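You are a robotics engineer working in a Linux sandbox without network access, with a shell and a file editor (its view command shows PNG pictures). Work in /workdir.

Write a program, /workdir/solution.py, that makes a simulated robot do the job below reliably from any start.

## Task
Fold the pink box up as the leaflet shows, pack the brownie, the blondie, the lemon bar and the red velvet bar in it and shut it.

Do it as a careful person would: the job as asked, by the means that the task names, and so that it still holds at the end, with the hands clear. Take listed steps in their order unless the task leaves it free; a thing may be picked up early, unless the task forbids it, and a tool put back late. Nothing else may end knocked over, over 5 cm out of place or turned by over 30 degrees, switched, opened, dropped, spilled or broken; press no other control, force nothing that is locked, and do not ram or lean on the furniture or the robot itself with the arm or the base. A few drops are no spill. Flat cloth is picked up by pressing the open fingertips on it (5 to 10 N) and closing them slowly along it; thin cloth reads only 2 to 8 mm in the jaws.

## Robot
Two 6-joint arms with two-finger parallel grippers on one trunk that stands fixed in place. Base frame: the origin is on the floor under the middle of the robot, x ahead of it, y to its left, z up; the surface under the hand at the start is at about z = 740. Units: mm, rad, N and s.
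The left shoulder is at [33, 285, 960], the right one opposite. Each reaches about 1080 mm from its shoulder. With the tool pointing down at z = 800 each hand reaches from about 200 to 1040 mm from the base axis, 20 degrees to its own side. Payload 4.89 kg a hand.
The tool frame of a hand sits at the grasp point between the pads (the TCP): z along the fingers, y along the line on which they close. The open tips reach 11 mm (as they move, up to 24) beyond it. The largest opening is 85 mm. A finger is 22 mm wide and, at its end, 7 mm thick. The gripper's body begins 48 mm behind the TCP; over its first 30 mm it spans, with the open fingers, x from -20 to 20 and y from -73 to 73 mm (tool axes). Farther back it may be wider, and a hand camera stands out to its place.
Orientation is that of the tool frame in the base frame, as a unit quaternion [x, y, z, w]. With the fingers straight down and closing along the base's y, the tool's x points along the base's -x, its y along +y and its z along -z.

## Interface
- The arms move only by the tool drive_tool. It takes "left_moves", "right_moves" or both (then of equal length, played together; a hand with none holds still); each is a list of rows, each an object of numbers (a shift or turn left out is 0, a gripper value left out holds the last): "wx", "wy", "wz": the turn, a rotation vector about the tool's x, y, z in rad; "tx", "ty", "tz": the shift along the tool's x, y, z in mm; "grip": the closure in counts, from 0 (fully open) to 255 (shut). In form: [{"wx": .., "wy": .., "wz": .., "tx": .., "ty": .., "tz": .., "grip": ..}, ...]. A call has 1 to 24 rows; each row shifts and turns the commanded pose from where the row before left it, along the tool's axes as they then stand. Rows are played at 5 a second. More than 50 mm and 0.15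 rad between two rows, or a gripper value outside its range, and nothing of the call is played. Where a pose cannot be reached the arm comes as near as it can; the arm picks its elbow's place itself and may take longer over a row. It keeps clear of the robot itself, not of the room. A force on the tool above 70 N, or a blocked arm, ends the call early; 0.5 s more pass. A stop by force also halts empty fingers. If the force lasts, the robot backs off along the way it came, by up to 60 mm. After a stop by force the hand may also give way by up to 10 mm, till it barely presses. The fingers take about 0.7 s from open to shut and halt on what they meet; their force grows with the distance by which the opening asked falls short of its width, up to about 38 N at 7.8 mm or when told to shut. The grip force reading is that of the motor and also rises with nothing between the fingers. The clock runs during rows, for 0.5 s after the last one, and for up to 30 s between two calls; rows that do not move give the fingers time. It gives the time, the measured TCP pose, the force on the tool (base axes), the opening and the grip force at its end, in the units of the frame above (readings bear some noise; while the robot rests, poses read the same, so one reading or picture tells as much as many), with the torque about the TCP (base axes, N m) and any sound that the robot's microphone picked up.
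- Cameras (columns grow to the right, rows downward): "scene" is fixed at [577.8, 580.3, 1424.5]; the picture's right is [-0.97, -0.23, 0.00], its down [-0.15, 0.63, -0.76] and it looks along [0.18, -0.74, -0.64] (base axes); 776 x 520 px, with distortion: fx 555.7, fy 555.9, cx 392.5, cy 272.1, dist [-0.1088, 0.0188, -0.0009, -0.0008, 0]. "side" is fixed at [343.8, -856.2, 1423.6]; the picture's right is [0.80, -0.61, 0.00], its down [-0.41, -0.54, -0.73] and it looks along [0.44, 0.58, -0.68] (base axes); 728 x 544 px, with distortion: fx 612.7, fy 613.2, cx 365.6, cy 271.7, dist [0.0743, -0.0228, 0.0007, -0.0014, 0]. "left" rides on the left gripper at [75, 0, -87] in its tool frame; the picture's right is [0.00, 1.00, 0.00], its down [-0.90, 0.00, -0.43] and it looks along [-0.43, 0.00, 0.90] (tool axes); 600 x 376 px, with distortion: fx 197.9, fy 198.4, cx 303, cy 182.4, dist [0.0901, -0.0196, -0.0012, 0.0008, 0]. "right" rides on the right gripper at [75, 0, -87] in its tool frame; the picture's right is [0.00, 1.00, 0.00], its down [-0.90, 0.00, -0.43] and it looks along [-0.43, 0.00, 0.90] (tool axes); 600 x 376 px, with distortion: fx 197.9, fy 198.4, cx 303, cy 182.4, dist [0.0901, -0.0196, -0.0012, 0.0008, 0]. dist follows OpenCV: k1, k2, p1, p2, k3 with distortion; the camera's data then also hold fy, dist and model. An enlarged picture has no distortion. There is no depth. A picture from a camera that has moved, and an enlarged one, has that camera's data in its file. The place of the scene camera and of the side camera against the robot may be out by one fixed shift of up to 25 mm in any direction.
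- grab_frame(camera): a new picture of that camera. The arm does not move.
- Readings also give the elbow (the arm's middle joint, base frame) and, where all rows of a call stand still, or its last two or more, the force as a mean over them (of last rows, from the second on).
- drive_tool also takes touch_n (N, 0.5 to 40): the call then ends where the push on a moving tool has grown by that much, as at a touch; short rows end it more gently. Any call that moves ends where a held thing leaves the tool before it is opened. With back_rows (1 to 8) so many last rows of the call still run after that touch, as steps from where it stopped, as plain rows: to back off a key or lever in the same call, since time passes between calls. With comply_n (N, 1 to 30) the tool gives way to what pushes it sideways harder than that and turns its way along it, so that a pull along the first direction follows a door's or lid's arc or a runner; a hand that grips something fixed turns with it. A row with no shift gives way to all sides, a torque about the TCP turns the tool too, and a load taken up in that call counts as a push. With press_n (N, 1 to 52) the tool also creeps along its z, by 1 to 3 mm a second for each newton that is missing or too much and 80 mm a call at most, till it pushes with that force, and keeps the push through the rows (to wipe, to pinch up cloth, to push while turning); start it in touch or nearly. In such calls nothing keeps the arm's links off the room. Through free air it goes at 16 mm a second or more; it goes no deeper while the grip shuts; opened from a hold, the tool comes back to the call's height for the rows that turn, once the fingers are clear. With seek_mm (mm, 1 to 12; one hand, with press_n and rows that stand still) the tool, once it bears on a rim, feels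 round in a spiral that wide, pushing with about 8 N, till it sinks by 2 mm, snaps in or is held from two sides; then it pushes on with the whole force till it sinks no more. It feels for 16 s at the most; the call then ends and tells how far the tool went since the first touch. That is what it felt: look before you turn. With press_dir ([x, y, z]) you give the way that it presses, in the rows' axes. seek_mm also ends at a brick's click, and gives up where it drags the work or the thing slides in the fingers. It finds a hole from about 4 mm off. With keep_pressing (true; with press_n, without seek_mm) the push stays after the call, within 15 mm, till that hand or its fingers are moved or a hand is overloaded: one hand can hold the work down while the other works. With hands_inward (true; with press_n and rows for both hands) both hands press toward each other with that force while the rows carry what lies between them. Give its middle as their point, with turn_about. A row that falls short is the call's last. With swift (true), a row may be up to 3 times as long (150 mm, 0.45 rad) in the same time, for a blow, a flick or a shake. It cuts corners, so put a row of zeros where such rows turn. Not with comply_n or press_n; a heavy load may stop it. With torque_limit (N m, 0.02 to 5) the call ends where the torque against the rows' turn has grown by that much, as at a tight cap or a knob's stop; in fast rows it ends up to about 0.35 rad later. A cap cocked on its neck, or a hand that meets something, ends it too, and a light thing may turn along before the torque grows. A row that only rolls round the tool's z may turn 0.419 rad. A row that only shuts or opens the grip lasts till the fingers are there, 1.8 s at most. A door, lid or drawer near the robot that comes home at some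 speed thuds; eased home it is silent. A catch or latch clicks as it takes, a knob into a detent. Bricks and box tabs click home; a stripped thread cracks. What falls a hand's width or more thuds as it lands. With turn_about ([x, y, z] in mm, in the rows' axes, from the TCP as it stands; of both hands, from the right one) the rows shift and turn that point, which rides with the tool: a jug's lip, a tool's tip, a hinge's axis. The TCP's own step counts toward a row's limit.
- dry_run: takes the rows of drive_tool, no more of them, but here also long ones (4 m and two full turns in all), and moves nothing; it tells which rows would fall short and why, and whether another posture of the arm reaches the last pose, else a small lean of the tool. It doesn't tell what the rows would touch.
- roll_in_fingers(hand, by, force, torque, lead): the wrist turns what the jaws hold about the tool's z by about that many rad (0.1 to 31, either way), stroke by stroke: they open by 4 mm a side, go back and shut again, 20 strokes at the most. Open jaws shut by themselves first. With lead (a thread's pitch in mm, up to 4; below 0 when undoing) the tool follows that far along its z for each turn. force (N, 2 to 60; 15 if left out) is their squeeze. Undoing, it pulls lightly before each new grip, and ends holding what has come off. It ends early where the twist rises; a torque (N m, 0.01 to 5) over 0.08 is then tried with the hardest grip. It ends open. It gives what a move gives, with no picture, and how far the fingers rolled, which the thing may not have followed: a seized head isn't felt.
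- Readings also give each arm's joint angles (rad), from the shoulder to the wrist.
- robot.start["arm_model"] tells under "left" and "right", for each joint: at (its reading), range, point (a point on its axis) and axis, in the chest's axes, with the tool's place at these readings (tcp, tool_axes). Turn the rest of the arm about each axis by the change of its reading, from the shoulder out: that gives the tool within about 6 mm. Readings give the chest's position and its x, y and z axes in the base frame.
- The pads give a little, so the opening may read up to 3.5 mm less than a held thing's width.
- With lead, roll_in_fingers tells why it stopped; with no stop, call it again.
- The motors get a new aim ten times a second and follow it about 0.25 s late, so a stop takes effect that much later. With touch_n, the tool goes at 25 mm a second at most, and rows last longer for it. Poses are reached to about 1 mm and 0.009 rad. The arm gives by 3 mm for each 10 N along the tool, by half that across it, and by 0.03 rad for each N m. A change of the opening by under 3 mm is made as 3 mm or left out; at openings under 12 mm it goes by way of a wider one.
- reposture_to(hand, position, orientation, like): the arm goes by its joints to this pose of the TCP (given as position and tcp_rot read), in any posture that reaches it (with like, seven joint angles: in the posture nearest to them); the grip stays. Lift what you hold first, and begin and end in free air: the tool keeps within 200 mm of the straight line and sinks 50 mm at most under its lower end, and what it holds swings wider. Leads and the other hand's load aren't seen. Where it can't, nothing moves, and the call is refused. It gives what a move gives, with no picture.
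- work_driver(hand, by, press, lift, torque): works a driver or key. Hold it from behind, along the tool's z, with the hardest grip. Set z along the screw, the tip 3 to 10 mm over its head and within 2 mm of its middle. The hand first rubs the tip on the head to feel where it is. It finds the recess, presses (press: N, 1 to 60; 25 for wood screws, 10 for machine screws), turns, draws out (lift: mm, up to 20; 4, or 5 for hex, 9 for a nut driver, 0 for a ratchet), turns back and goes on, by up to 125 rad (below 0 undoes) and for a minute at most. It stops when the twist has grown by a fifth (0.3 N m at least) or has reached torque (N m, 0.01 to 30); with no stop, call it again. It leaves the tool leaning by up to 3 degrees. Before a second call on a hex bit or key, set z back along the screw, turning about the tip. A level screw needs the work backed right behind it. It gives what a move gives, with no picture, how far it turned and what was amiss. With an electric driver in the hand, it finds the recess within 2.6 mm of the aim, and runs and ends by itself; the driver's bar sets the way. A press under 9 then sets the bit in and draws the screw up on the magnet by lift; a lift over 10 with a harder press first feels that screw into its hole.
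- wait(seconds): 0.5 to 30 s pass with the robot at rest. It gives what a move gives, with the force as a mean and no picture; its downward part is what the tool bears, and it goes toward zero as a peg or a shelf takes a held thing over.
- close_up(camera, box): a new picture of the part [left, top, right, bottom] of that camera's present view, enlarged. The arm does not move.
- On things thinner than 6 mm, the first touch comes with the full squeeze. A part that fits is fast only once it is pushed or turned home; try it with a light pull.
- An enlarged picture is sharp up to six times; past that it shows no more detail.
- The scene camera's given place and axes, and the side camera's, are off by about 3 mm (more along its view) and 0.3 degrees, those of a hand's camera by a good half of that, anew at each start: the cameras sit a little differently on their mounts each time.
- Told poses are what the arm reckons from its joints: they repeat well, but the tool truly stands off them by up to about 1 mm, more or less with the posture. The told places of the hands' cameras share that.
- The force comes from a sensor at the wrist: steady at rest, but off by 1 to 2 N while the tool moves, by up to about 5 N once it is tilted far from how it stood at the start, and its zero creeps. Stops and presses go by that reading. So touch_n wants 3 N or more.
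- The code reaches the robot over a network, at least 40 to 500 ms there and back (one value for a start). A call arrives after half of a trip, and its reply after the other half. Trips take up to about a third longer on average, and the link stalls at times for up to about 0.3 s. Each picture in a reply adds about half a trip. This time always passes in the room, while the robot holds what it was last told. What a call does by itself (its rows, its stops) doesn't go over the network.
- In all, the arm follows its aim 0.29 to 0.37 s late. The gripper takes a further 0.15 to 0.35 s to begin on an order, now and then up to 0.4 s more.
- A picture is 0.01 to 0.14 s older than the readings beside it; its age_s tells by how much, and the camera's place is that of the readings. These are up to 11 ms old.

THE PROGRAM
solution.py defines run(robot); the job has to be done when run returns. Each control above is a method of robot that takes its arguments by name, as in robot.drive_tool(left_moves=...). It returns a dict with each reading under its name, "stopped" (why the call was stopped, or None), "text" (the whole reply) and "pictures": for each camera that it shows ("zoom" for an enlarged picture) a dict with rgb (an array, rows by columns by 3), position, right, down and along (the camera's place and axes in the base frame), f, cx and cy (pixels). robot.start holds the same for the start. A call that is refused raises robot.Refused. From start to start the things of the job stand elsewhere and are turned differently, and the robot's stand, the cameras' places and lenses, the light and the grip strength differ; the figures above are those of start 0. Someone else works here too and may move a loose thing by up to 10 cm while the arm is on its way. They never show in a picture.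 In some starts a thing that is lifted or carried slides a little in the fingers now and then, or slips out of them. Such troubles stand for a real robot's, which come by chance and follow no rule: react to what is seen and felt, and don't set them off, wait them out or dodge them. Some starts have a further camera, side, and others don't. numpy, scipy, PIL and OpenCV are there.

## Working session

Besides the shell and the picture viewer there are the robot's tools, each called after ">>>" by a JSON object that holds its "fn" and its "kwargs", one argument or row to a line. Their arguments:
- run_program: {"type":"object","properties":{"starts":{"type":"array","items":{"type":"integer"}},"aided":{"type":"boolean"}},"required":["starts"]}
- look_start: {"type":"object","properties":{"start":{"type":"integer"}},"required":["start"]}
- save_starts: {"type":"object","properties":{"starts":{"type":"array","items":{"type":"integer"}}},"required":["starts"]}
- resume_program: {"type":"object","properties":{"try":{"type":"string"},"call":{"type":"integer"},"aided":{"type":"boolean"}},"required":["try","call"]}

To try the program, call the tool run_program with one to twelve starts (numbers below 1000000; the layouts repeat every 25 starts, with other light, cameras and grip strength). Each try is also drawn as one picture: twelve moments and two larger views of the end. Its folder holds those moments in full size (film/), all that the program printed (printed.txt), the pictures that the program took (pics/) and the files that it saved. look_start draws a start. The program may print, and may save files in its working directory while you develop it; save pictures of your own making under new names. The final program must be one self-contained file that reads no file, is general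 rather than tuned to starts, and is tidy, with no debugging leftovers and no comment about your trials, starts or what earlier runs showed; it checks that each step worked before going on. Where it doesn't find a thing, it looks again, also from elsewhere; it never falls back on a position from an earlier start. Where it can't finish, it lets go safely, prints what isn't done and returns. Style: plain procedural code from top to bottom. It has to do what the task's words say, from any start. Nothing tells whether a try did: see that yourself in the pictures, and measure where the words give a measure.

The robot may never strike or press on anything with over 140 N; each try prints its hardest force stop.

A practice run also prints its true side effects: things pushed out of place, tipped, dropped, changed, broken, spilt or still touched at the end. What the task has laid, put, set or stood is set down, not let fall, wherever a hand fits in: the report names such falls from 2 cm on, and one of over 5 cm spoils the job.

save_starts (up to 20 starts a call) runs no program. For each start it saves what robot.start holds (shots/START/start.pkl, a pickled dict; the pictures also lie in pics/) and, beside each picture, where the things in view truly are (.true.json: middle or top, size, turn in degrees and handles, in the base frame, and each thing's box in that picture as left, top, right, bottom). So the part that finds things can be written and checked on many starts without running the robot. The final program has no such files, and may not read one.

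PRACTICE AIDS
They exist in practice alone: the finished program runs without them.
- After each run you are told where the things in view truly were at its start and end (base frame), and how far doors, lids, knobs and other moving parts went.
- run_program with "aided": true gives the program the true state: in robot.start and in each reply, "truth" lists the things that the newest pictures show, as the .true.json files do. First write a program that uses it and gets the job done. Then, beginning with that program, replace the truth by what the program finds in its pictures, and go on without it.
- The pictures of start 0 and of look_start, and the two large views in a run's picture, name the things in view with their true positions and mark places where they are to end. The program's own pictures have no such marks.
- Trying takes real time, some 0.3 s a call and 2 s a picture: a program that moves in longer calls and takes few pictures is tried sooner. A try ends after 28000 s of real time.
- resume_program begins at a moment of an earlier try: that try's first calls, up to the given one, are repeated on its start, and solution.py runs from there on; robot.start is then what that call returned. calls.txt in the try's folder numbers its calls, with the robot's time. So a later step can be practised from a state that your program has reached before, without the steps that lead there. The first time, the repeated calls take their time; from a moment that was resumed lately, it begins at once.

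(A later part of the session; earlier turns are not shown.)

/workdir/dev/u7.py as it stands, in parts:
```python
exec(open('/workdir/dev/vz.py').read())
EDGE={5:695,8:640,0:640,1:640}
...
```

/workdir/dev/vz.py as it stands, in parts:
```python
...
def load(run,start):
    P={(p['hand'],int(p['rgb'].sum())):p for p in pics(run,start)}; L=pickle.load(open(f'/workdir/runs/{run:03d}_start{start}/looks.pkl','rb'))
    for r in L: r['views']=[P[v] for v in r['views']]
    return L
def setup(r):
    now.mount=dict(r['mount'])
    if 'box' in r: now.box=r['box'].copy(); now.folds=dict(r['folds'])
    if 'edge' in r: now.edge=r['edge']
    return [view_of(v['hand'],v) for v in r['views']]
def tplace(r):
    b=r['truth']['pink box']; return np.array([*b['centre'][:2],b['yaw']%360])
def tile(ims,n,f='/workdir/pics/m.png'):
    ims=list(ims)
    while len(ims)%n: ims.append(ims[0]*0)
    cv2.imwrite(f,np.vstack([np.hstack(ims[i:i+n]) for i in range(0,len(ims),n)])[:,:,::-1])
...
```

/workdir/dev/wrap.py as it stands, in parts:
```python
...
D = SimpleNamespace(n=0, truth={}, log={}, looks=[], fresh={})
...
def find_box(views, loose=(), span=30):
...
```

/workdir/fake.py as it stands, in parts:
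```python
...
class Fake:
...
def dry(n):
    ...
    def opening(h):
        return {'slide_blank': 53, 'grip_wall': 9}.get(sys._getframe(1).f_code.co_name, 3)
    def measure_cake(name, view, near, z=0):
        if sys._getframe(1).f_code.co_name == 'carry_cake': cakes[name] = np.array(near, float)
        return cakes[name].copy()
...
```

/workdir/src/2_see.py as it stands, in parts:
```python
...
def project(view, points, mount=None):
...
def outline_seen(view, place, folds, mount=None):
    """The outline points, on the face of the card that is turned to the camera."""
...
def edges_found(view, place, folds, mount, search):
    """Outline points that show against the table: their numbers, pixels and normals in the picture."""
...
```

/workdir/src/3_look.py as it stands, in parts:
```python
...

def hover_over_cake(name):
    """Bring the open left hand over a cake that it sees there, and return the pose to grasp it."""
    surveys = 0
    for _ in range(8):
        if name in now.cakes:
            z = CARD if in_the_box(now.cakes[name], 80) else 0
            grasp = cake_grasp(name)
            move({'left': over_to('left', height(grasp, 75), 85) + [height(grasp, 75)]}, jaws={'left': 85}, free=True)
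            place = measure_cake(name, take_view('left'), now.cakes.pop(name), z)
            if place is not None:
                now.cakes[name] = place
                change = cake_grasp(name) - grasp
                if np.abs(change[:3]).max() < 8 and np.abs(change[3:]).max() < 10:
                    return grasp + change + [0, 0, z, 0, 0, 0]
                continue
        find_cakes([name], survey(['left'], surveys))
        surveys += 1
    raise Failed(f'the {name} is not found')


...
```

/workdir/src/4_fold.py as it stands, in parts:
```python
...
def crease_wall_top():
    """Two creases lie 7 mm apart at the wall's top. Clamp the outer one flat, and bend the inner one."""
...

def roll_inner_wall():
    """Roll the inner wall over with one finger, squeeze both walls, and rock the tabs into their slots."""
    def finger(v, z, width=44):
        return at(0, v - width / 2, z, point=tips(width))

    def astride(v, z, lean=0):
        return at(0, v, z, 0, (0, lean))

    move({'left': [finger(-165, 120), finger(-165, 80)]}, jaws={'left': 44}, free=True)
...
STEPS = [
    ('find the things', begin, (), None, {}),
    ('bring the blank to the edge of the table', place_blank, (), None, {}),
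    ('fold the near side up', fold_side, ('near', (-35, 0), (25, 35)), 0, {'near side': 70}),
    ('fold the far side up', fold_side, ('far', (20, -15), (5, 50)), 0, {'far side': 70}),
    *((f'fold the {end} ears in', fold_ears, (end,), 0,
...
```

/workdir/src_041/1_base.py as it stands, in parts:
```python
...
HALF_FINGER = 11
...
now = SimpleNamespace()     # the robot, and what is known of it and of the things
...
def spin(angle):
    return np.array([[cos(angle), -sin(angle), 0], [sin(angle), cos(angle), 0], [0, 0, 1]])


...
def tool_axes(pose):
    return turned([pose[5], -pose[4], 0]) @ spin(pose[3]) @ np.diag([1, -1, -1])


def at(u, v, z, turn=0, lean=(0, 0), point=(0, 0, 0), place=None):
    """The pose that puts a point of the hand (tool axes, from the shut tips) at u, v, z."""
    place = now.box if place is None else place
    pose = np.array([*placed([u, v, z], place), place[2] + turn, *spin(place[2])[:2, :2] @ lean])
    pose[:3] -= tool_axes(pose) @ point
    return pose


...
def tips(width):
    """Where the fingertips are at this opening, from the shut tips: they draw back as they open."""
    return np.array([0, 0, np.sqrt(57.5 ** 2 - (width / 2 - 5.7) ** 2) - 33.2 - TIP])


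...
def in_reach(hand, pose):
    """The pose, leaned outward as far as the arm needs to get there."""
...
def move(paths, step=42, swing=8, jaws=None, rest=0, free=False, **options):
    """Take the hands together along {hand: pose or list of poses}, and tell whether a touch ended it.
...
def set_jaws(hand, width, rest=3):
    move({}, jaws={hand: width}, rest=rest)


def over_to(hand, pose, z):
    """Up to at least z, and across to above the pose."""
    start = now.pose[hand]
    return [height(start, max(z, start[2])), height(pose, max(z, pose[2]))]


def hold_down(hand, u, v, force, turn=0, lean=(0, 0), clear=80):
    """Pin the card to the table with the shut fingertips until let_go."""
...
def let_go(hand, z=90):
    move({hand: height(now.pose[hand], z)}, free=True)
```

>>> {"fn": "resume_program", "kwargs": {
  "try": "043_start3",
  "call": 139,
  "aided": true
}}

```text
start 3: the program ran to its end; ended at 290 s after 46 calls; force stops 0; side effects: treat box is still touched; treat box front is still touched; treat box roll is still touched; treat box inner is still touched; picture: runs/044_start3/film.png
truly, at the start (base frame, mm): pink box middle [758.0, -264.0, 741.0], turned 146.0 degrees; brownie middle [831.0, 154.0, 753.0], turned 76.0 degrees; pink box inside top [757.0, -265.0, 743.0], turned 146.0 degrees; blondie middle [832.0, 33.0, 753.0], turned -9.0 degrees; lemon bar middle [664.0, 27.0, 753.0], turned -37.0 degrees; red velvet bar middle [897.0, 231.0, 753.0], turned 75.0 degrees; teal stop peg middle [750.0, 395.0, 761.0], turned 180.0 degrees; peg block middle [750.0, 395.0, 747.0], turned -90.0 degrees; letter t tile middle [715.0, 465.0, 752.0], turned -102.0 degrees; letter a tile middle [785.0, 465.0, 752.0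], turned -70.0 degrees; pink box back wall middle [696.0, -357.0, 741.0], turned to -0.0 degrees (shut 90.0, open 0.0); letter y tile middle [855.0, 465.0, 752.0], turned -74.0 degrees; pink box lid middle [637.0, -447.0, 741.0], turned to 0.0 degrees (shut 90.0, open 0.0); pink box left back ear middle [785.0, -416.0, 741.0], turned to 0.0 degrees (shut 90.0, open 0.0); pink box left lid wing middle [716.0, -503.0, 741.0], turned to 0.0 degrees (shut 90.0, open 0.0); pink box right back ear middle [607.0, -298.0, 741.0], turned to 0.0 degrees (shut 90.0, open 0.0)
truly, at the end (base frame, mm): pink box middle [652.0, -203.0, 741.0], turned -180.0 degrees; brownie middle [831.0, 154.0, 753.0], turned 76.0 degrees; pink box inside top [652.0, -204.0, 743.0], turned -180.0 degrees; blondie middle [763.0, 91.0, 753.0], turned -8.0 degrees; lemon bar middle [680.0, 118.0, 753.0], turned -30.0 degrees; red velvet bar middle [897.0, 231.0, 753.0], turned 75.0 degrees; pink box wall top middle [652.0, -120.0, 792.0], turned to 96.8 degrees (shut 90.0, open 0.0); pink box inner wall middle [652.0, -146.0, 780.0], turned to 18.8 degrees (shut 90.0, open 0.0); pink box front wall middle [652.0, -116.0, 767.0], turned to 90.7 degrees (shut 90.0, open 0.0); pink box left back ear middle [705.0, -288.0, 766.0], turned to 85.7 degrees (shut 90.0, open 0.0); pink box back wall middle [652.0, -315.0, 742.0], turned to 0.5 degrees (shut 90.0, open 0.0); pink box right front ear middle [600.0, -120.0, 767.0], turned to 91.4 degrees (shut 90.0, open 0.0); pink box right back ear middle [599.0, -291.0, 767.0], turned to 80.7 degrees (shut 90.0, open 0.0); pink box left front ear middle [703.0, -122.0, 766.0], turned to 95.1 degrees (shut 90.0, open 0.0); pink box left side middle [733.0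, -202.0, 767.0], turned to 91.5 degrees (shut 90.0, open 0.0); pink box right side middle [571.0, -203.0, 767.0], turned to 90.2 degrees (shut 90.0, open 0.0)
truly, parts that move: pink box back wall turns from 90 (shut) to 0 (open) degrees: -0 at the start, -0.8 to 0.5 on the way, 0.5 at the end; pink box lid turns from 90 (shut) to 0 (open) degrees: 0 at the start, -0.2 to 0.6 on the way, -0.2 at the end; pink box left back ear turns from 90 (shut) to 0 (open) degrees: 0 at the start, -74.4 to 162.1 on the way, 85.7 at the end; pink box left lid wing turns from 90 (shut) to 0 (open) degrees: 0 at the start, 0 to 0.1 on the way, 0.1 at the end; pink box right back ear turns from 90 (shut) to 0 (open) degrees: 0 at the start, -77.3 to 159.9 on the way, 80.7 at the end; pink box right side turns from 90 (shut) to 0 (open) degrees: 0 at the start, -1 to 160.7 on the way, 90.2 at the end; pink box front wall turns from 90 (shut) to 0 (open) degrees: -0 at the start, -0.2 to 93 on the way, 90.7 at the end; pink box left side turns from 90 (shut) to 0 (open) degrees: -0 at the start, -0 to 159.9 on the way, 91.5 at the end
=7@139 creased F[0 0] w44 h 32 49 1 e 81 82
(-130, 80) F[0 0] w44 h 35 62 2 e 81 82
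(-112, 82) F[0 1] w44 h 42 69 3 e 81 82
(-95, 85) F[-1  0] w44 h 54 69 3 e 81 82
(-82, 81) F[-2  1] w44 h 60 75 4 e 81 82
(-70, 78) F[-1  1] w44 h 67 76 4 e 84 84
(-55, 64) F[0 4] w44 h 77 80 8 e 97 95
(-50, 54) F[0 3] w44 h 80 89 10 e 99 97
(-50, 47) F[-1 10] w45 h 80 92 10 e 98 95
(-50, 40) F[-5 14] w48 h 90 93 8 e 98 91
(-45, 34) F[-18  26] w51 h 91 94 8 e 98 91
(-44, 25) F[-24  22] w64 h 91 97 19 e 95 91
The box is folded, packed and shut.
end 185 289.5 far=92 near=90 eFB=86 eFF=95 eNB=81 eNF=91 h1=91 h2=97 h3=19
```

```bash
cd /workdir; for d in 043_start0 043_start3 043_start1 043_start13 036_start5; do echo $d; sed -n '1,/== 7/p' runs/$d/trace.txt | grep -E "^<.*(far=|near=|eFF=|eNF=)" | sed 's/e\[.*\] //; s/ side//g; s/ ear//g' | cut -c1-150; done; sed -n '/== 4/,/== 6/p' runs/043_start3/trace.txt | grep swing | cut -c1-100
```

```text
043_start0
<68> near:88 | near=88 eNB=-39 eNF=-39
<87> far:86 | far=87 eFB=-38 eFF=-38
<100> near:81 far:82 far back:86 near back:80 | far=83 near=81 eFB=87 eNB=84
<113> near:81 far:80 far front:86 near front:84 | eFF=87 eNF=84
043_start3
<84> near:87 | near=87 eNB=-39 eNF=-39
<103> far:86 | far=86 eFB=-36 eFF=-36
<116> near:81 far:83 far back:86 near back:76 | far=82 near=81 eFB=86 eNB=81
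<129> near:81 far:79 far front:81 near front:85 | far=79 eFF=81 eNF=82
043_start1
<66> near:89 | near=89 eNB=-40 eNF=-40
<85> far:87 | far=87 eFB=-38 eFF=-38
<98> near:82 far:83 far back:83 near back:80 | far=83 near=82 eFB=87 eNB=84
<111> near:82 far:81 far front:83 near front:90 | eFF=83 eNF=83
043_start13
<50> near:89 | near=88 eNB=-40 eNF=-40
<69> far:86 | far=87 eFB=-38 eFF=-38
<82> near:82 far:83 far back:87 near back:76 | far=83 near=82 eFB=86 eNB=83
<95> near:84 far:82 far front:83 near front:89 | eFF=83 eNF=86
036_start5
<66> near:87 | near=87 eNB=-38 eNF=-38
<85> far:85 | far=86 eFB=-36 eFF=-36
<98> near:80 far:82 far back:84 near back:76 | far=82 near=81 eFB=86 eNB=82
<111> near:81 far:79 far front:85 near front:81 | far=79 eFF=85 eNF=82
107 t180 swing_ear:858 r[-124.4   94.4   62.8] F[1 1 1] w0.0/23.5 
108 t184 swing_ear:859 r[-58.2  48.5  22.3] F[1 0 0] w0.0/23.7 
109 t186 swing_ear:860 r[-53.8 112.5  80. ] F[0 0 0] w0.0/23.7 
110 t188 swing_ear:858 r[124.7  93.9  62.4] F[0 0 1] w0.0/23.5 
111 t192 swing_ear:859 r[57.6 48.1 22.3] F[-1  1  0] w0.0/23.7 
112 t194 swing_ear:860 r[ 53.  112.2  80.2] F[0 0 0] w0.0/23.6 
120 t206 swing_ear:858 l[-124.2  -94.2   62.6] F[1 0 0] w0.0/18.4 
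121 t209 swing_ear:859 l[-57.3 -48.1  21.4] F[0 0 0] w0.0/18.3 
122 t212 swing_ear:860 l[ -54.4 -112.    79.3] F[0 0 1] w0.0/18.7 
123 t214 swing_ear:858 l[124.  -93.3  61.2] F[0 0 0] w0.0/18.2 
124 t217 swing_ear:859 l[ 57.4 -48.1  21.4] F[ 0 -1  0] w0.0/18.3 
125 t219 swing_ear:860 l[  53.8 -111.8   79.7] F[0 1 0] w0.0/18.2 
```

```bash
cd /workdir; cat > dev/x3.py <<'E'

def probe(tag, cams=('left',)):
    for c in cams: now.clicks += now.robot.grab_frame(camera=c)['text'].count('click')
    g = lambda n: D.truth.get('pink box ' + n, {}).get('now', -99)
    print(f"{tag} F{(spin(now.box[2]).T @ now.reading['left_ft_force']).round().astype(int)[1:]} w{opening('left'):.0f} h {g('front wall'):.0f} {g('wall top'):.0f} {g('inner wall'):.0f} e {g('left front ear'):.0f} {g('right front ear'):.0f} s {g('left side'):.0f} {g('right side'):.0f}")
def square_sides():
    for s in (1, -1):
        def finger(u, z=42):
            return in_reach('left', at(s * u, -45, z, point=(-s * HALF_FINGER, 0, 0)))
        move({'left': over_to('left', finger(105), 110) + [finger(105)]}, jaws={'left': 0}, free=True)
        move({'left': [finger(80.5)]}, step=8, rest=1); probe('push')
        move({'left': [finger(100), finger(100, 80)]}, step=20); probe('off')
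def x3():
    def finger(v, z, width=44):
        return at(0, v - width / 2, z, point=tips(width))
    def lower(v, z, lean, width=44):
        return at(0, v, z, 0, (0, lean), tips(width) + [0, width / 2, 0])
    def astride(v, z, lean=0):
        return at(0, v, z, 0, (0, lean))
    hold_down('right', 0, 55, 45, 90, (0, -10))
    square_sides()
    crease_wall_top(); probe('creased')
    move({'left': [lower(-195, 90, 50), lower(-195, 41, 50)]}, jaws={'left': 44}, free=True)
    for p in ((-125, 41, 50), (-105, 41, 50), (-89, 41, 50), (-89, 41, 35), (-89, 41, 25), (-89, 41, 15), (-89, 40, 5), (-89, 34, 0), (-88, 25, 0)):
        move({'left': lower(*p)}, step=12, swing=4); probe(p)
    for width, z in ((34, 20), (24, 17)):
        move({'left': finger(width - 88, z, width)}, jaws={'left': width}, rest=3); probe(width)
    move({'left': astride(-76, 10)}, step=5); probe('low')
    now.clicks = 0
    move({'left': astride(-80, 7)}, jaws={'left': 0}, rest=5); probe('shut')
    for rise, rock in ((12, 4), (14, 6)):
        move({'left': astride(-81, rise)}, step=1.5); probe('rise')
        move({'left': astride(-82, 6)}, step=1.5); probe('down')
        for lean in (8, -rock, 0):
            move({'left': astride(-82, 8, lean)}, swing=3); probe(lean)
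        if now.clicks:
            break
    set_jaws('left', 30)
    move({'left': astride(-83, 80)}, free=True); probe('end')
    let_go('right')
STEPS[7] = ('x', x3, (), None, {})
E
python3 - <<'E'
exec(''.join(open(f'/workdir/src/{f}.py').read() for f in ('1_base',)))
now.box=np.array([0,0,180.]); p=at(0,0,0,0,(0,50)); print(spin(180).T@tool_axes(p))
E
python3 b.py -r 43 7 -s 3 -l 8 dev/x3.py
```

```text
[[ 1.00000000e+00 -2.32252439e-34  9.55080252e-33]
 [ 0.00000000e+00 -6.42787610e-01  7.66044443e-01]
 [ 9.55080252e-33 -7.66044443e-01 -6.42787610e-01]]
043_start3 call 139 t 247.1
```

>>> {"fn": "resume_program", "kwargs": {
  "try": "043_start3",
  "call": 139,
  "aided": true
}}

```text
start 3: the program ran to its end; ended at 330 s after 74 calls; force stops 0; side effects: none; picture: runs/045_start3/film.png
truly, at the start (base frame, mm): pink box middle [758.0, -264.0, 741.0], turned 146.0 degrees; brownie middle [831.0, 154.0, 753.0], turned 76.0 degrees; pink box inside top [757.0, -265.0, 743.0], turned 146.0 degrees; blondie middle [832.0, 33.0, 753.0], turned -9.0 degrees; lemon bar middle [664.0, 27.0, 753.0], turned -37.0 degrees; red velvet bar middle [897.0, 231.0, 753.0], turned 75.0 degrees; teal stop peg middle [750.0, 395.0, 761.0], turned 180.0 degrees; peg block middle [750.0, 395.0, 747.0], turned -90.0 degrees; letter t tile middle [715.0, 465.0, 752.0], turned -102.0 degrees; letter a tile middle [785.0, 465.0, 752.0], turned -70.0 degrees; pink box back wall middle [696.0, -357.0, 741.0], turned to -0.0 degrees (shut 90.0, open 0.0); letter y tile middle [855.0, 465.0, 752.0], turned -74.0 degrees; pink box lid middle [637.0, -447.0, 741.0], turned to 0.0 degrees (shut 90.0, open 0.0); pink box left back ear middle [785.0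, -416.0, 741.0], turned to 0.0 degrees (shut 90.0, open 0.0); pink box left lid wing middle [716.0, -503.0, 741.0], turned to 0.0 degrees (shut 90.0, open 0.0); pink box right back ear middle [607.0, -298.0, 741.0], turned to 0.0 degrees (shut 90.0, open 0.0)
truly, at the end (base frame, mm): pink box middle [653.0, -202.0, 741.0], turned -180.0 degrees; brownie middle [831.0, 154.0, 753.0], turned 76.0 degrees; pink box inside top [653.0, -204.0, 743.0], turned -180.0 degrees; blondie middle [763.0, 91.0, 753.0], turned -8.0 degrees; lemon bar middle [680.0, 118.0, 753.0], turned -30.0 degrees; red velvet bar middle [897.0, 231.0, 753.0], turned 75.0 degrees; pink box wall top middle [652.0, -119.0, 793.0], turned to 81.1 degrees (shut 90.0, open 0.0); pink box inner wall middle [652.0, -123.0, 768.0], turned to 98.0 degrees (shut 90.0, open 0.0); pink box front wall middle [652.0, -115.0, 767.0], turned to 89.5 degrees (shut 90.0, open 0.0); pink box right back ear middle [600.0, -290.0, 767.0], turned to 80.7 degrees (shut 90.0, open 0.0); pink box right front ear middle [600.0, -119.0, 767.0], turned to 89.6 degrees (shut 90.0, open 0.0); pink box left back ear middle [707.0, -287.0, 767.0], turned to 85.6 degrees (shut 90.0, open 0.0); pink box left front ear middle [705.0, -118.0, 767.0], turned to 89.6 degrees (shut 90.0, open 0.0); pink box back wall middle [654.0, -315.0, 742.0], turned to 0.4 degrees (shut 90.0, open 0.0); pink box right side middle [571.0, -203.0, 767.0], turned to 90.3 degrees (shut 90.0, open 0.0); pink box left side middle [735.0, -202.0, 767.0], turned to 89.4 degrees (shut 90.0, open 0.0)
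truly, parts that move: pink box back wall turns from 90 (shut) to 0 (open) degrees: -0 at the start, -0 to 0.6 on the way, 0.4 at the end; pink box lid turns from 90 (shut) to 0 (open) degrees: 0 at the start, -0.2 to 0 on the way, -0.2 at the end; pink box left back ear turns from 90 (shut) to 0 (open) degrees: 0 at the start, 0 to 85.7 on the way, 85.6 at the end; pink box left lid wing turns from 90 (shut) to 0 (open) degrees: 0 at the start, 0 to 0 on the way, 0 at the end; pink box right back ear turns from 90 (shut) to 0 (open) degrees: 0 at the start, 0 to 80.7 on the way, 80.7 at the end; pink box inner wall turns from 90 (shut) to 0 (open) degrees: -0 at the start, -0.8 to 110.2 on the way, 98 at the end; pink box wall top turns from 90 (shut) to 0 (open) degrees: 0.5 at the start, 0.2 to 99.3 on the way, 81.1 at the end; pink box left front ear turns from 90 (shut) to 0 (open) degrees: 81.3 at the start, 81.3 to 97.3 on the way, 89.6 at the end
=7@139 push F[0 1] w0 h 44 0 -0 e 81 88 s 79 92
off F[0 0] w0 h 44 0 -0 e 81 85 s 79 88
push F[0 1] w0 h 44 0 -0 e 88 85 s 92 88
off F[0 0] w0 h 44 0 -0 e 83 85 s 86 88
creased F[0 0] w44 h 30 50 0 e 81 82 s 85 86
(-125, 41, 50) F[-2  1] w44 h 50 72 3 e 82 83 s 84 85
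(-105, 41, 50) F[-3  2] w44 h 65 72 3 e 85 85 s 83 84
(-89, 41, 50) F[-4  2] w44 h 86 55 2 e 90 89 s 83 84
(-89, 41, 35) F[-2  1] w44 h 88 66 6 e 95 95 s 84 84
(-89, 41, 25) F[-1  2] w44 h 88 76 7 e 95 95 s 86 86
(-89, 41, 15) F[-1  2] w44 h 90 84 7 e 97 97 s 88 88
(-89, 40, 5) F[0 3] w44 h 90 94 9 e 92 94 s 90 90
(-89, 34, 0) F[0 5] w44 h 91 98 16 e 91 93 s 90 90
(-88, 25, 0) F[-2  7] w45 h 90 98 26 e 91 92 s 90 90
34 F[0 5] w35 h 90 98 40 e 90 91 s 90 90
24 F[0 1] w25 h 90 98 57 e 90 90 s 90 90
low F[0 7] w25 h 90 98 59 e 90 90 s 90 90
shut F[ 4 14] w23 h 89 95 66 e 90 90 s 90 90
rise F[5 5] w22 h 89 91 71 e 90 90 s 90 90
down F[ 5 14] w20 h 89 86 78 e 90 90 s 90 90
8 F[ 1 10] w14 h 89 71 102 e 90 90 s 90 90
-4 F[-8  8] w10 h 90 70 110 e 90 90 s 90 90
0 F[-7 10] w9 h 90 70 110 e 90 90 s 90 90
rise F[-8  2] w9 h 90 70 110 e 90 90 s 90 90
down F[-7 13] w9 h 90 70 110 e 90 90 s 90 90
8 F[4 8] w13 h 90 70 109 e 90 90 s 89 90
  [206] x3:1254 heard: click, click
-6 F[-10   7] w12 h 90 81 99 e 90 90 s 89 90
0 F[-3  4] w9 h 90 81 99 e 90 90 s 89 90
end F[0 0] w30 h 90 81 98 e 90 90 s 89 90
The box is folded, packed and shut.
end 213 329.9 far=89 near=90 eFB=86 eFF=90 eNB=81 eNF=90 h1=90 h2=81 h3=98
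```

```bash
cd /workdir; sed -n '/WITHDRAW/,$p' runs/043_start3/trace.txt | sed 's/stopped in row \([0-9]*\) (left hand): the held thing left.*/LEFT\1/; s/roll_inner_wall/roll/' | awk '{print $3}' | uniq -c | sort -rn | head -4;  sed -n '/WITHDRAW/,$p' runs/043_start3/trace.txt | sed 's/stopped in row \([0-9]*\) (left hand): the held thing left.*/LEFT\1/; s/roll_inner_wall/roll/' | grep -E "^(20[0-9]|300|301|302) " | cut -c1-110; echo; sed -n '/== 12/,/== 14/p' runs/043_start13/trace.txt | sed 's/stopped in row \([0-9]*\) (left hand): the held thing left.*/LEFT\1/; s/hover_over_cake/hover/; s/carry_cake/carry/' | grep -v -E "survey|park" | cut -c1-130; sed -n '/== 16/,$p' runs/043_start13/trace.txt | cut -c1-150 | head -17
```

```text
    115 move:177<move:177
    111 move:177<move:177
     78 move:177<move:177
     41 move:177<move:177
200 t367 roll:931 l[ -1.2 -79.8  17.2] F[-1  0 10] w38.0/7.3 
201 t369 roll:932 l[ -1.  -81.7  15.7] F[ 2 -5 18] w37.6/6.7 
202 t370 roll:934 l[ -1.2 -84.2  14.9] F[  0 -10  13] w37.6/7.2 
203 t371 roll:934 l[ -1.3 -83.4  14.9] F[ 3 -2  4] w37.6/6.7 LEFT4
204 t373 move:177<roll:934 l[ -1.4 -84.   14.5] F[ 3 -3  6] w37.6/6.5 LEFT1
205 t374 move:177<move:177 l[ -1.4 -83.2  14.8] F[ 2 -3  5] w37.6/6.0 LEFT1
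206 t376 move:177<move:177 l[ -1.4 -83.   14.9] F[ 2 -1  4] w37.6/6.7 LEFT1
207 t377 move:177<move:177 l[ -1.6 -82.9  14.8] F[ 1 -6 16] w37.6/6.5 
208 t378 roll:934 l[ -1.6 -83.5  14.4] F[ 1 -6 15] w37.2/6.8 
209 t380 roll:931 l[ -1.7 -82.4  15.4] F[-3 -6  7] w37.2/6.2 
300 t588 move:177<move:177 l[ -1.7 -83.6  14.1] F[ 3 -4  5] w36.8/6.9 LEFT6
301 t590 move:177<move:177 l[ -1.6 -84.3  13.5] F[ 3 -3  4] w36.8/6.2 LEFT6
302 t592 move:177<move:177 l[ -1.7 -83.8  13.9] F[ 3 -2  4] w36.8/6.7 LEFT6

== 12 pack the brownie
245 t547 grip_wall:751 l[ -0.4 -83.2  79.8] F[ 0 -1  1] w30.8/0.0 
246 t549 grip_wall:752 l[ -0.5 -82.4  25.4] F[ 1 -1  1] w30.8/0.0 
247 t551 set_jaws:189<grip_wall:753 l[ -0.4 -82.3  25.3] F[ 1 -1  1] w9.7/20.1 
248 t553 bring_to:775 l[  0.8 -54.3  25.4] F[ 0 -1  1] w9.7/19.8 
249 t555 set_jaws:189<release_wall:759 l[ -0.6 -82.6  25.4] F[ 1 -1  1] w30.4/0.0 
250 t556 let_go:211<release_wall:760 l[ -0.4 -82.9  80.3] F[0 0 0] w30.8/0.1 
251 t559 look:526 l[-39.5 -70.2 149.8] F[1 0 0] w0.0/15.7 r[-40.3 199.4 209.7] F[1 0 0] w0.0/15.9 
<253> e[ 1.3 -1.3 -0.1]  | 
255 t567 hover:595 l[   6.8 -225.3   75.4] F[ 1 -1  1] w84.9/0.1 
<256> brownie z0 true [667.0, 153.0, 753.0]  e[0.5 0.5 0. ]
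257 t569 hover:595 l[  11.2 -246.5   74.9] F[0 0 1] w84.9/0.0 
<258> brownie z0 true [667.0, 153.0, 753.0]  e[-0.3  0.3  2. ]
259 t571 carry:623 l[  12.1 -246.7   42. ] F[ 0 -1  2] w62.1/0.0 
260 t572 carry:624 l[  12.  -246.6   10.1] F[ 0 -1  2] w62.1/0.1 
261 t574 set_jaws:189<carry:625 l[  11.8 -246.5   10.1] F[0 0 1] w42.8/0.1 
262 t576 carry:634 l[  11.8 -246.8   52.4] F[ 1 -1  0] w42.8/0.1 
271 t591 hover:595 l[  10.7 -152.3   75. ] F[ 0 -1  1] w85.1/0.0 
<272> brownie z0 true [669.0, 61.0, 753.0]  e[0.5 0.  1. ]
273 t593 hover:595 l[   9.  -153.9   74.9] F[ 0 -1  1] w85.1/0.1 
<274> brownie z0 true [669.0, 61.0, 753.0]  e[-0.5  0.  -2. ]
275 t596 carry:623 l[  10.3 -154.6   42.2] F[ 1 -1  1] w62.1/0.0 
276 t597 carry:624 l[  10.3 -154.4   10.5] F[ 0 -1  1] w62.1/0.1 
277 t600 set_jaws:189<carry:625 l[  10.4 -154.6   10. ] F[ 0 -1  1] w43.7/1.0 
278 t601 carry:634 l[   9.8 -154.6   52.2] F[ 1 -1  0] w43.2/0.4 
280 t606 carry:634 l[-42.3 -17.4  80.3] F[ 1 -1  0] w43.2/1.1 
281 t608 carry:638 l[-43.9 -17.1  13.9] F[ 1 -1  2] w43.2/1.5 
282 t610 set_jaws:189<carry:639 l[-43.9 -17.1  13.5] F[ 1 -1  1] w51.3/0.1 
283 t611 carry:641 l[-43.7 -17.   85.5] F[0 0 0] w51.3/0.1 
<284> brownie z3 true [723.0, -76.0, 756.0]  e[ 0.3 -0.6  0.9]
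== 13 pack the blondie
286 t618 hover:595 l[-103.  -339.8   74. ] F[ 0 -1  1] w85.1/0.0 
<287> blondie z0 true [785.0, 251.0, 753.0]  e[ 0.  1. -1.]
288 t620 hover:595 l[-106.1 -345.2   75. ] F[ 0 -1  1] w85.1/0.2 
<289> blondie z0 true [785.0, 251.0, 753.0]  e[-1.2  1.   0. ]
290 t623 carry:623 l[-104.8 -345.6   42. ] F[0 0 1] w62.3/0.0 
291 t624 carry:624 l[-104.8 -345.3   10.2] F[0 0 1] w62.3/0.1 
292 t626 set_jaws:189<carry:625 l[-104.8 -345.4   10.4] F[0 0 2] w43.7/1.3 LEFT4
293 t628 move:177<set_jaws:189 l[-104.8 -345.4   10.4] F[0 0 1] w43.7/0.9 
294 t629 carry:634 l[-104.9 -345.4   51.9] F[ 1 -1  0] w43.7/0.6 
295 t634 carry:634 l[-17.1  44.9  79.2] F[ 1 -1  1] w43.7/0.5 
296 t636 carry:638 l[-17.2  45.   13.2] F[1 0 2] w43.7/0.9 
297 t638 set_jaws:189<carry:639 l[-17.2  45.   13.2] F[1 0 1] w51.3/0.0 
298 t639 carry:641 l[-17.3  45.   84.8] F[ 1 -1  1] w51.5/0.0 
<299> blondie z3 true [696.0, -139.0, 756.0]  e[-0.5 -0.6 -2.1]
== 14 pack the lemon bar
== 16 shut the lid
348 t722 shut:998 l[  -0.1 -120.1   30.6] F[2 1 1] w0.0/16.7 
349 t723 shut:999 l[   0.3 -100.3   30.2] F[1 0 0] w0.0/16.3 
350 t724 shut:1000 r[ -0.  359.5 240.4] F[0 0 0] w0.0/16.7 
351 t729 push_lid_up:975 r[ -0.1 367.3  42.5] F[ 3 -1  0] w0.0/16.6 
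352 t733 push_lid_up:976 r[ -0.3  97.6 167.4] F[4 0 0] w0.0/10.0 
353 t735 push_lid_up:977 r[-0.7 98.  95. ] F[2 0 0] w0.0/10.2 
354 t737 shut:1002 r[-0.2 48.4 85.8] F[2 2 1] w0.0/10.2 
355 t739 shut:1003 l[  -0.  -139.5  104.5] F[ 1  2 -1] w0.0/16.2 r[-0.4 38.1 68.1] F[2 0 2] w0.0/9.9 
356 t742 shut:1008 l[ -1.2 -82.9  69.5] F[ 1 -9  5] w0.0/10.6 
357 t744 shut:1009 l[ -0.9 -84.   68.8] F[ 1 -3  6] w0.0/10.3 r[-0.9 39.3 69.4] F[ 8  8 20] w0.0/9.9 
358 t745 shut:1010 l[   0.4 -139.9   94.8] F[ 1  2 -1] w0.0/16.6 
359 t747 shut:1011 r[ -0.9 -11.2  62.5] F[2 1 2] w0.0/10.0 
360 t749 shut:1012 r[ -1.  -11.6  61.5] F[ 6  3 12] w0.0/10.2 
361 t752 shut:1013 r[ -0.3 -12.8 240.1] F[ 3 -1  0] w0.0/16.2 
362 t756 look:526 l[ -40.3 -120.8  149.3] F[1 0 1] w0.0/15.9 r[-40.3 149.9 210.3] F[ 1 -1  0] w0.0/16.3 
<364> e[-0.   1.1 -0.3] back wall:35 lid:65 | eFB=90 eNB=90 back=90 lid=49 flap=56
```

View /workdir/runs/043_start13/film.png

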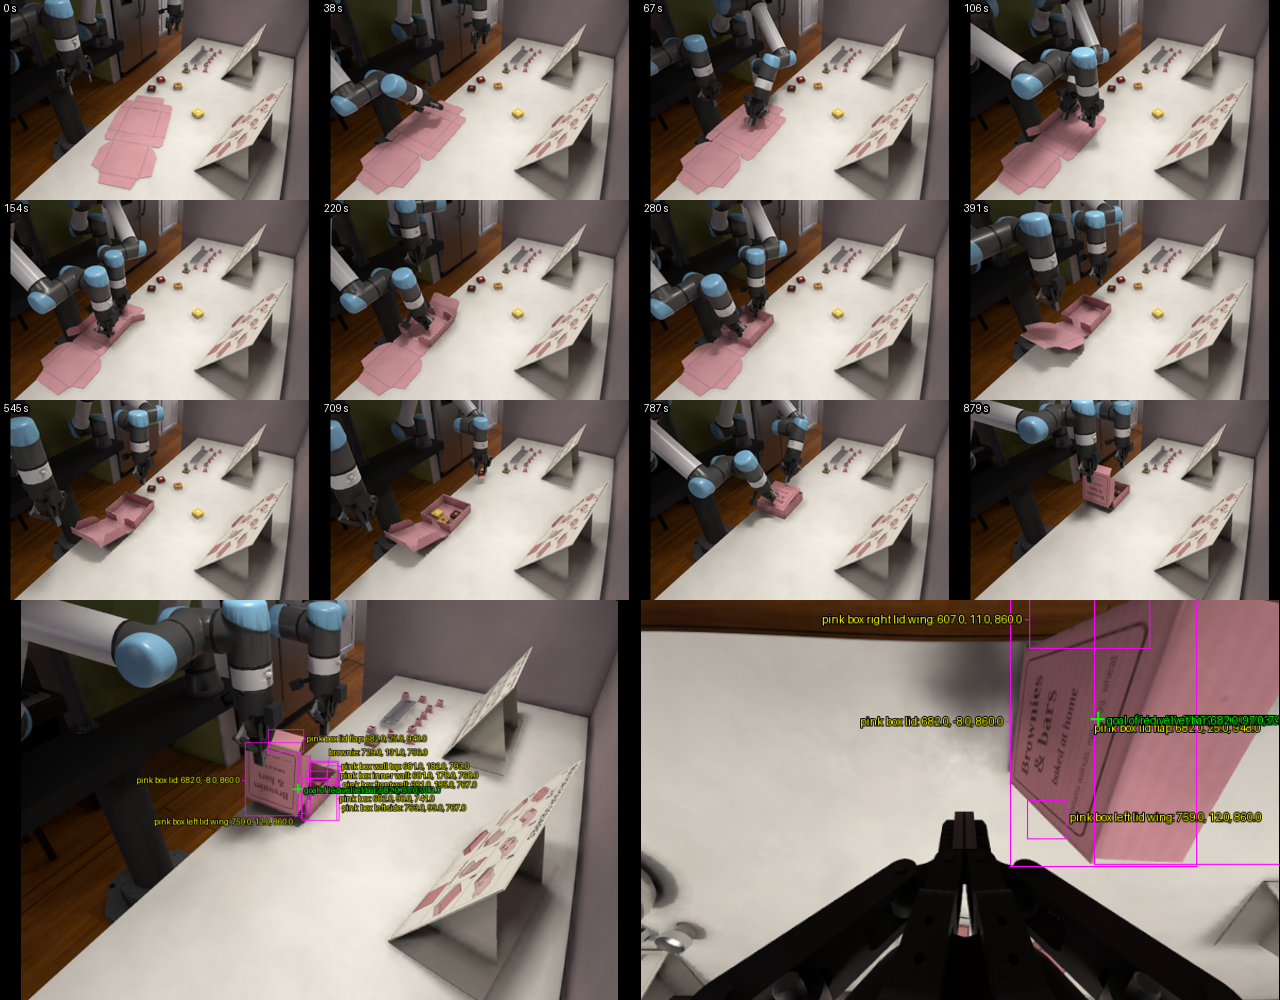

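```bash
cd /workdir; sed -n '/== 16/,$p' runs/043_start13/trace.txt | cut -c1-130 | sed -n '18,36p'; cat > dev/u8.py <<'E'
exec(open('/workdir/dev/vz.py').read())
ims=[]
for a,n in (((43,13),364),((43,1),344),((43,7),9)):
    r=[r for r in load(*a) if r['kind']=='box' and r['n']==n][0]
    V=setup(r); ok=find_box(V,r['loose']); print(ok,now.box,tplace(r),{k:round(now.folds[k]) for k in r['loose']})
    for v in V:
        im=v['rgb'].copy()
        idx,found,normal=edges_found(v,now.box,now.folds,None,2)
        P=project(v,outline_seen(v,now.box,now.folds)[:,0]); print(len(idx),np.percentile(((P[idx]-found)*normal).sum(1),[10,30,50,70,90]) if len(idx) else '')
        for p in P: cv2.circle(im,tuple(np.round(p).astype(int)),0,(0,0,255),-1)
        for p in found: cv2.circle(im,tuple(np.round(p).astype(int)),1,(0,200,0),-1)
        ims.append(im)
tile(ims,2)
E
python3 dev/u8.py
```

```text
365 t762 shut:998 l[   0.3 -121.3   32. ] F[1 1 1] w0.0/15.8 
366 t763 shut:999 l[ -0.2 -99.9  31.4] F[1 0 0] w0.0/15.9 
367 t764 shut:1000 r[-41.4 191.1 239.9] F[ 1 -1  1] w0.0/16.0 
368 t768 push_lid_up:975 r[  0.8 367.9  43.3] F[ 3 -1  0] w0.0/15.9 
369 t772 push_lid_up:976 r[ -0.9  97.9 166.8] F[ 3  0 -1] w0.0/10.3 
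370 t774 push_lid_up:977 r[-0.2 98.2 94.7] F[ 3 -1 -1] w0.0/9.6 
371 t776 shut:1002 r[-3.1 55.7 92.8] F[ 4 20 13] w0.0/10.6 
372 t779 shut:1003 l[  -0.9 -139.6  103.3] F[1 1 0] w0.0/16.0 r[-0.4 38.2 68.7] F[ 2 -1  0] w0.0/12.9 
373 t782 shut:1008 l[ -0.9 -78.3  67.6] F[ 2 -1  0] w0.0/9.7 
374 t784 shut:1009 l[ -0.9 -82.5  65.2] F[1 0 0] w0.0/10.4 r[-1.1 37.  66.6] F[ 6  2 13] w0.0/10.6 
375 t785 shut:1010 l[  -0.6 -139.1   94.2] F[ 2  1 -1] w0.0/16.7 
376 t787 shut:1011 r[ -1.1 -11.1  62. ] F[2 1 2] w0.0/10.1 
377 t790 shut:1012 r[ -1.1 -11.6  61.3] F[ 3  2 10] w0.0/9.4 
378 t792 shut:1013 r[ -0.6 -12.2 240.5] F[2 0 0] w0.0/16.0 
379 t797 look:526 l[ -40.2 -119.4  150.9] F[ 1 -1  1] w0.0/16.4 r[-40.5 149.2 208.6] F[ 0 -1  0] w0.0/15.8 
<381> FAIL e[ 3.2 15.8  0.9] back wall:49 lid:92 | lid=60 flap=66
382 t800 look:526 l[  10.8 -119.8  189.5] F[0 0 0] w0.0/16.5 r[  9.9 150.3 250.5] F[ 1 -1  0] w0.0/16.1 
<384> e[ 4.2 -0.4 -0. ] back wall:-4 lid:111 | lid=50
385 t806 shut:998 l[  -0.2 -121.    30.7] F[1 1 1] w0.0/16.1 
True [678.  -51.9 179.7] [678. -53. 180.] {'back wall': 35, 'lid': 65}
65 [-0.6 -0.3 -0.   0.1  0.3]
65 [-1.5 -0.4  0.3  1.4  1.9]
False [730.1 -72.7 180.6] [732. -73. 181.] {'back wall': 87, 'lid': 111}
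222 [-1.9 -1.6 -1.2 -0.   0.5]
194 [-1.1 -0.1  0.2  0.4  0.6]
False [ 785.2 -143.3  183.1] [ 785. -143.  183.] {}
133 [-2.1 -1.9 -0.9 -0.8  0. ]
224 [-0.2  0.3  0.9  1.3  1.8]
```

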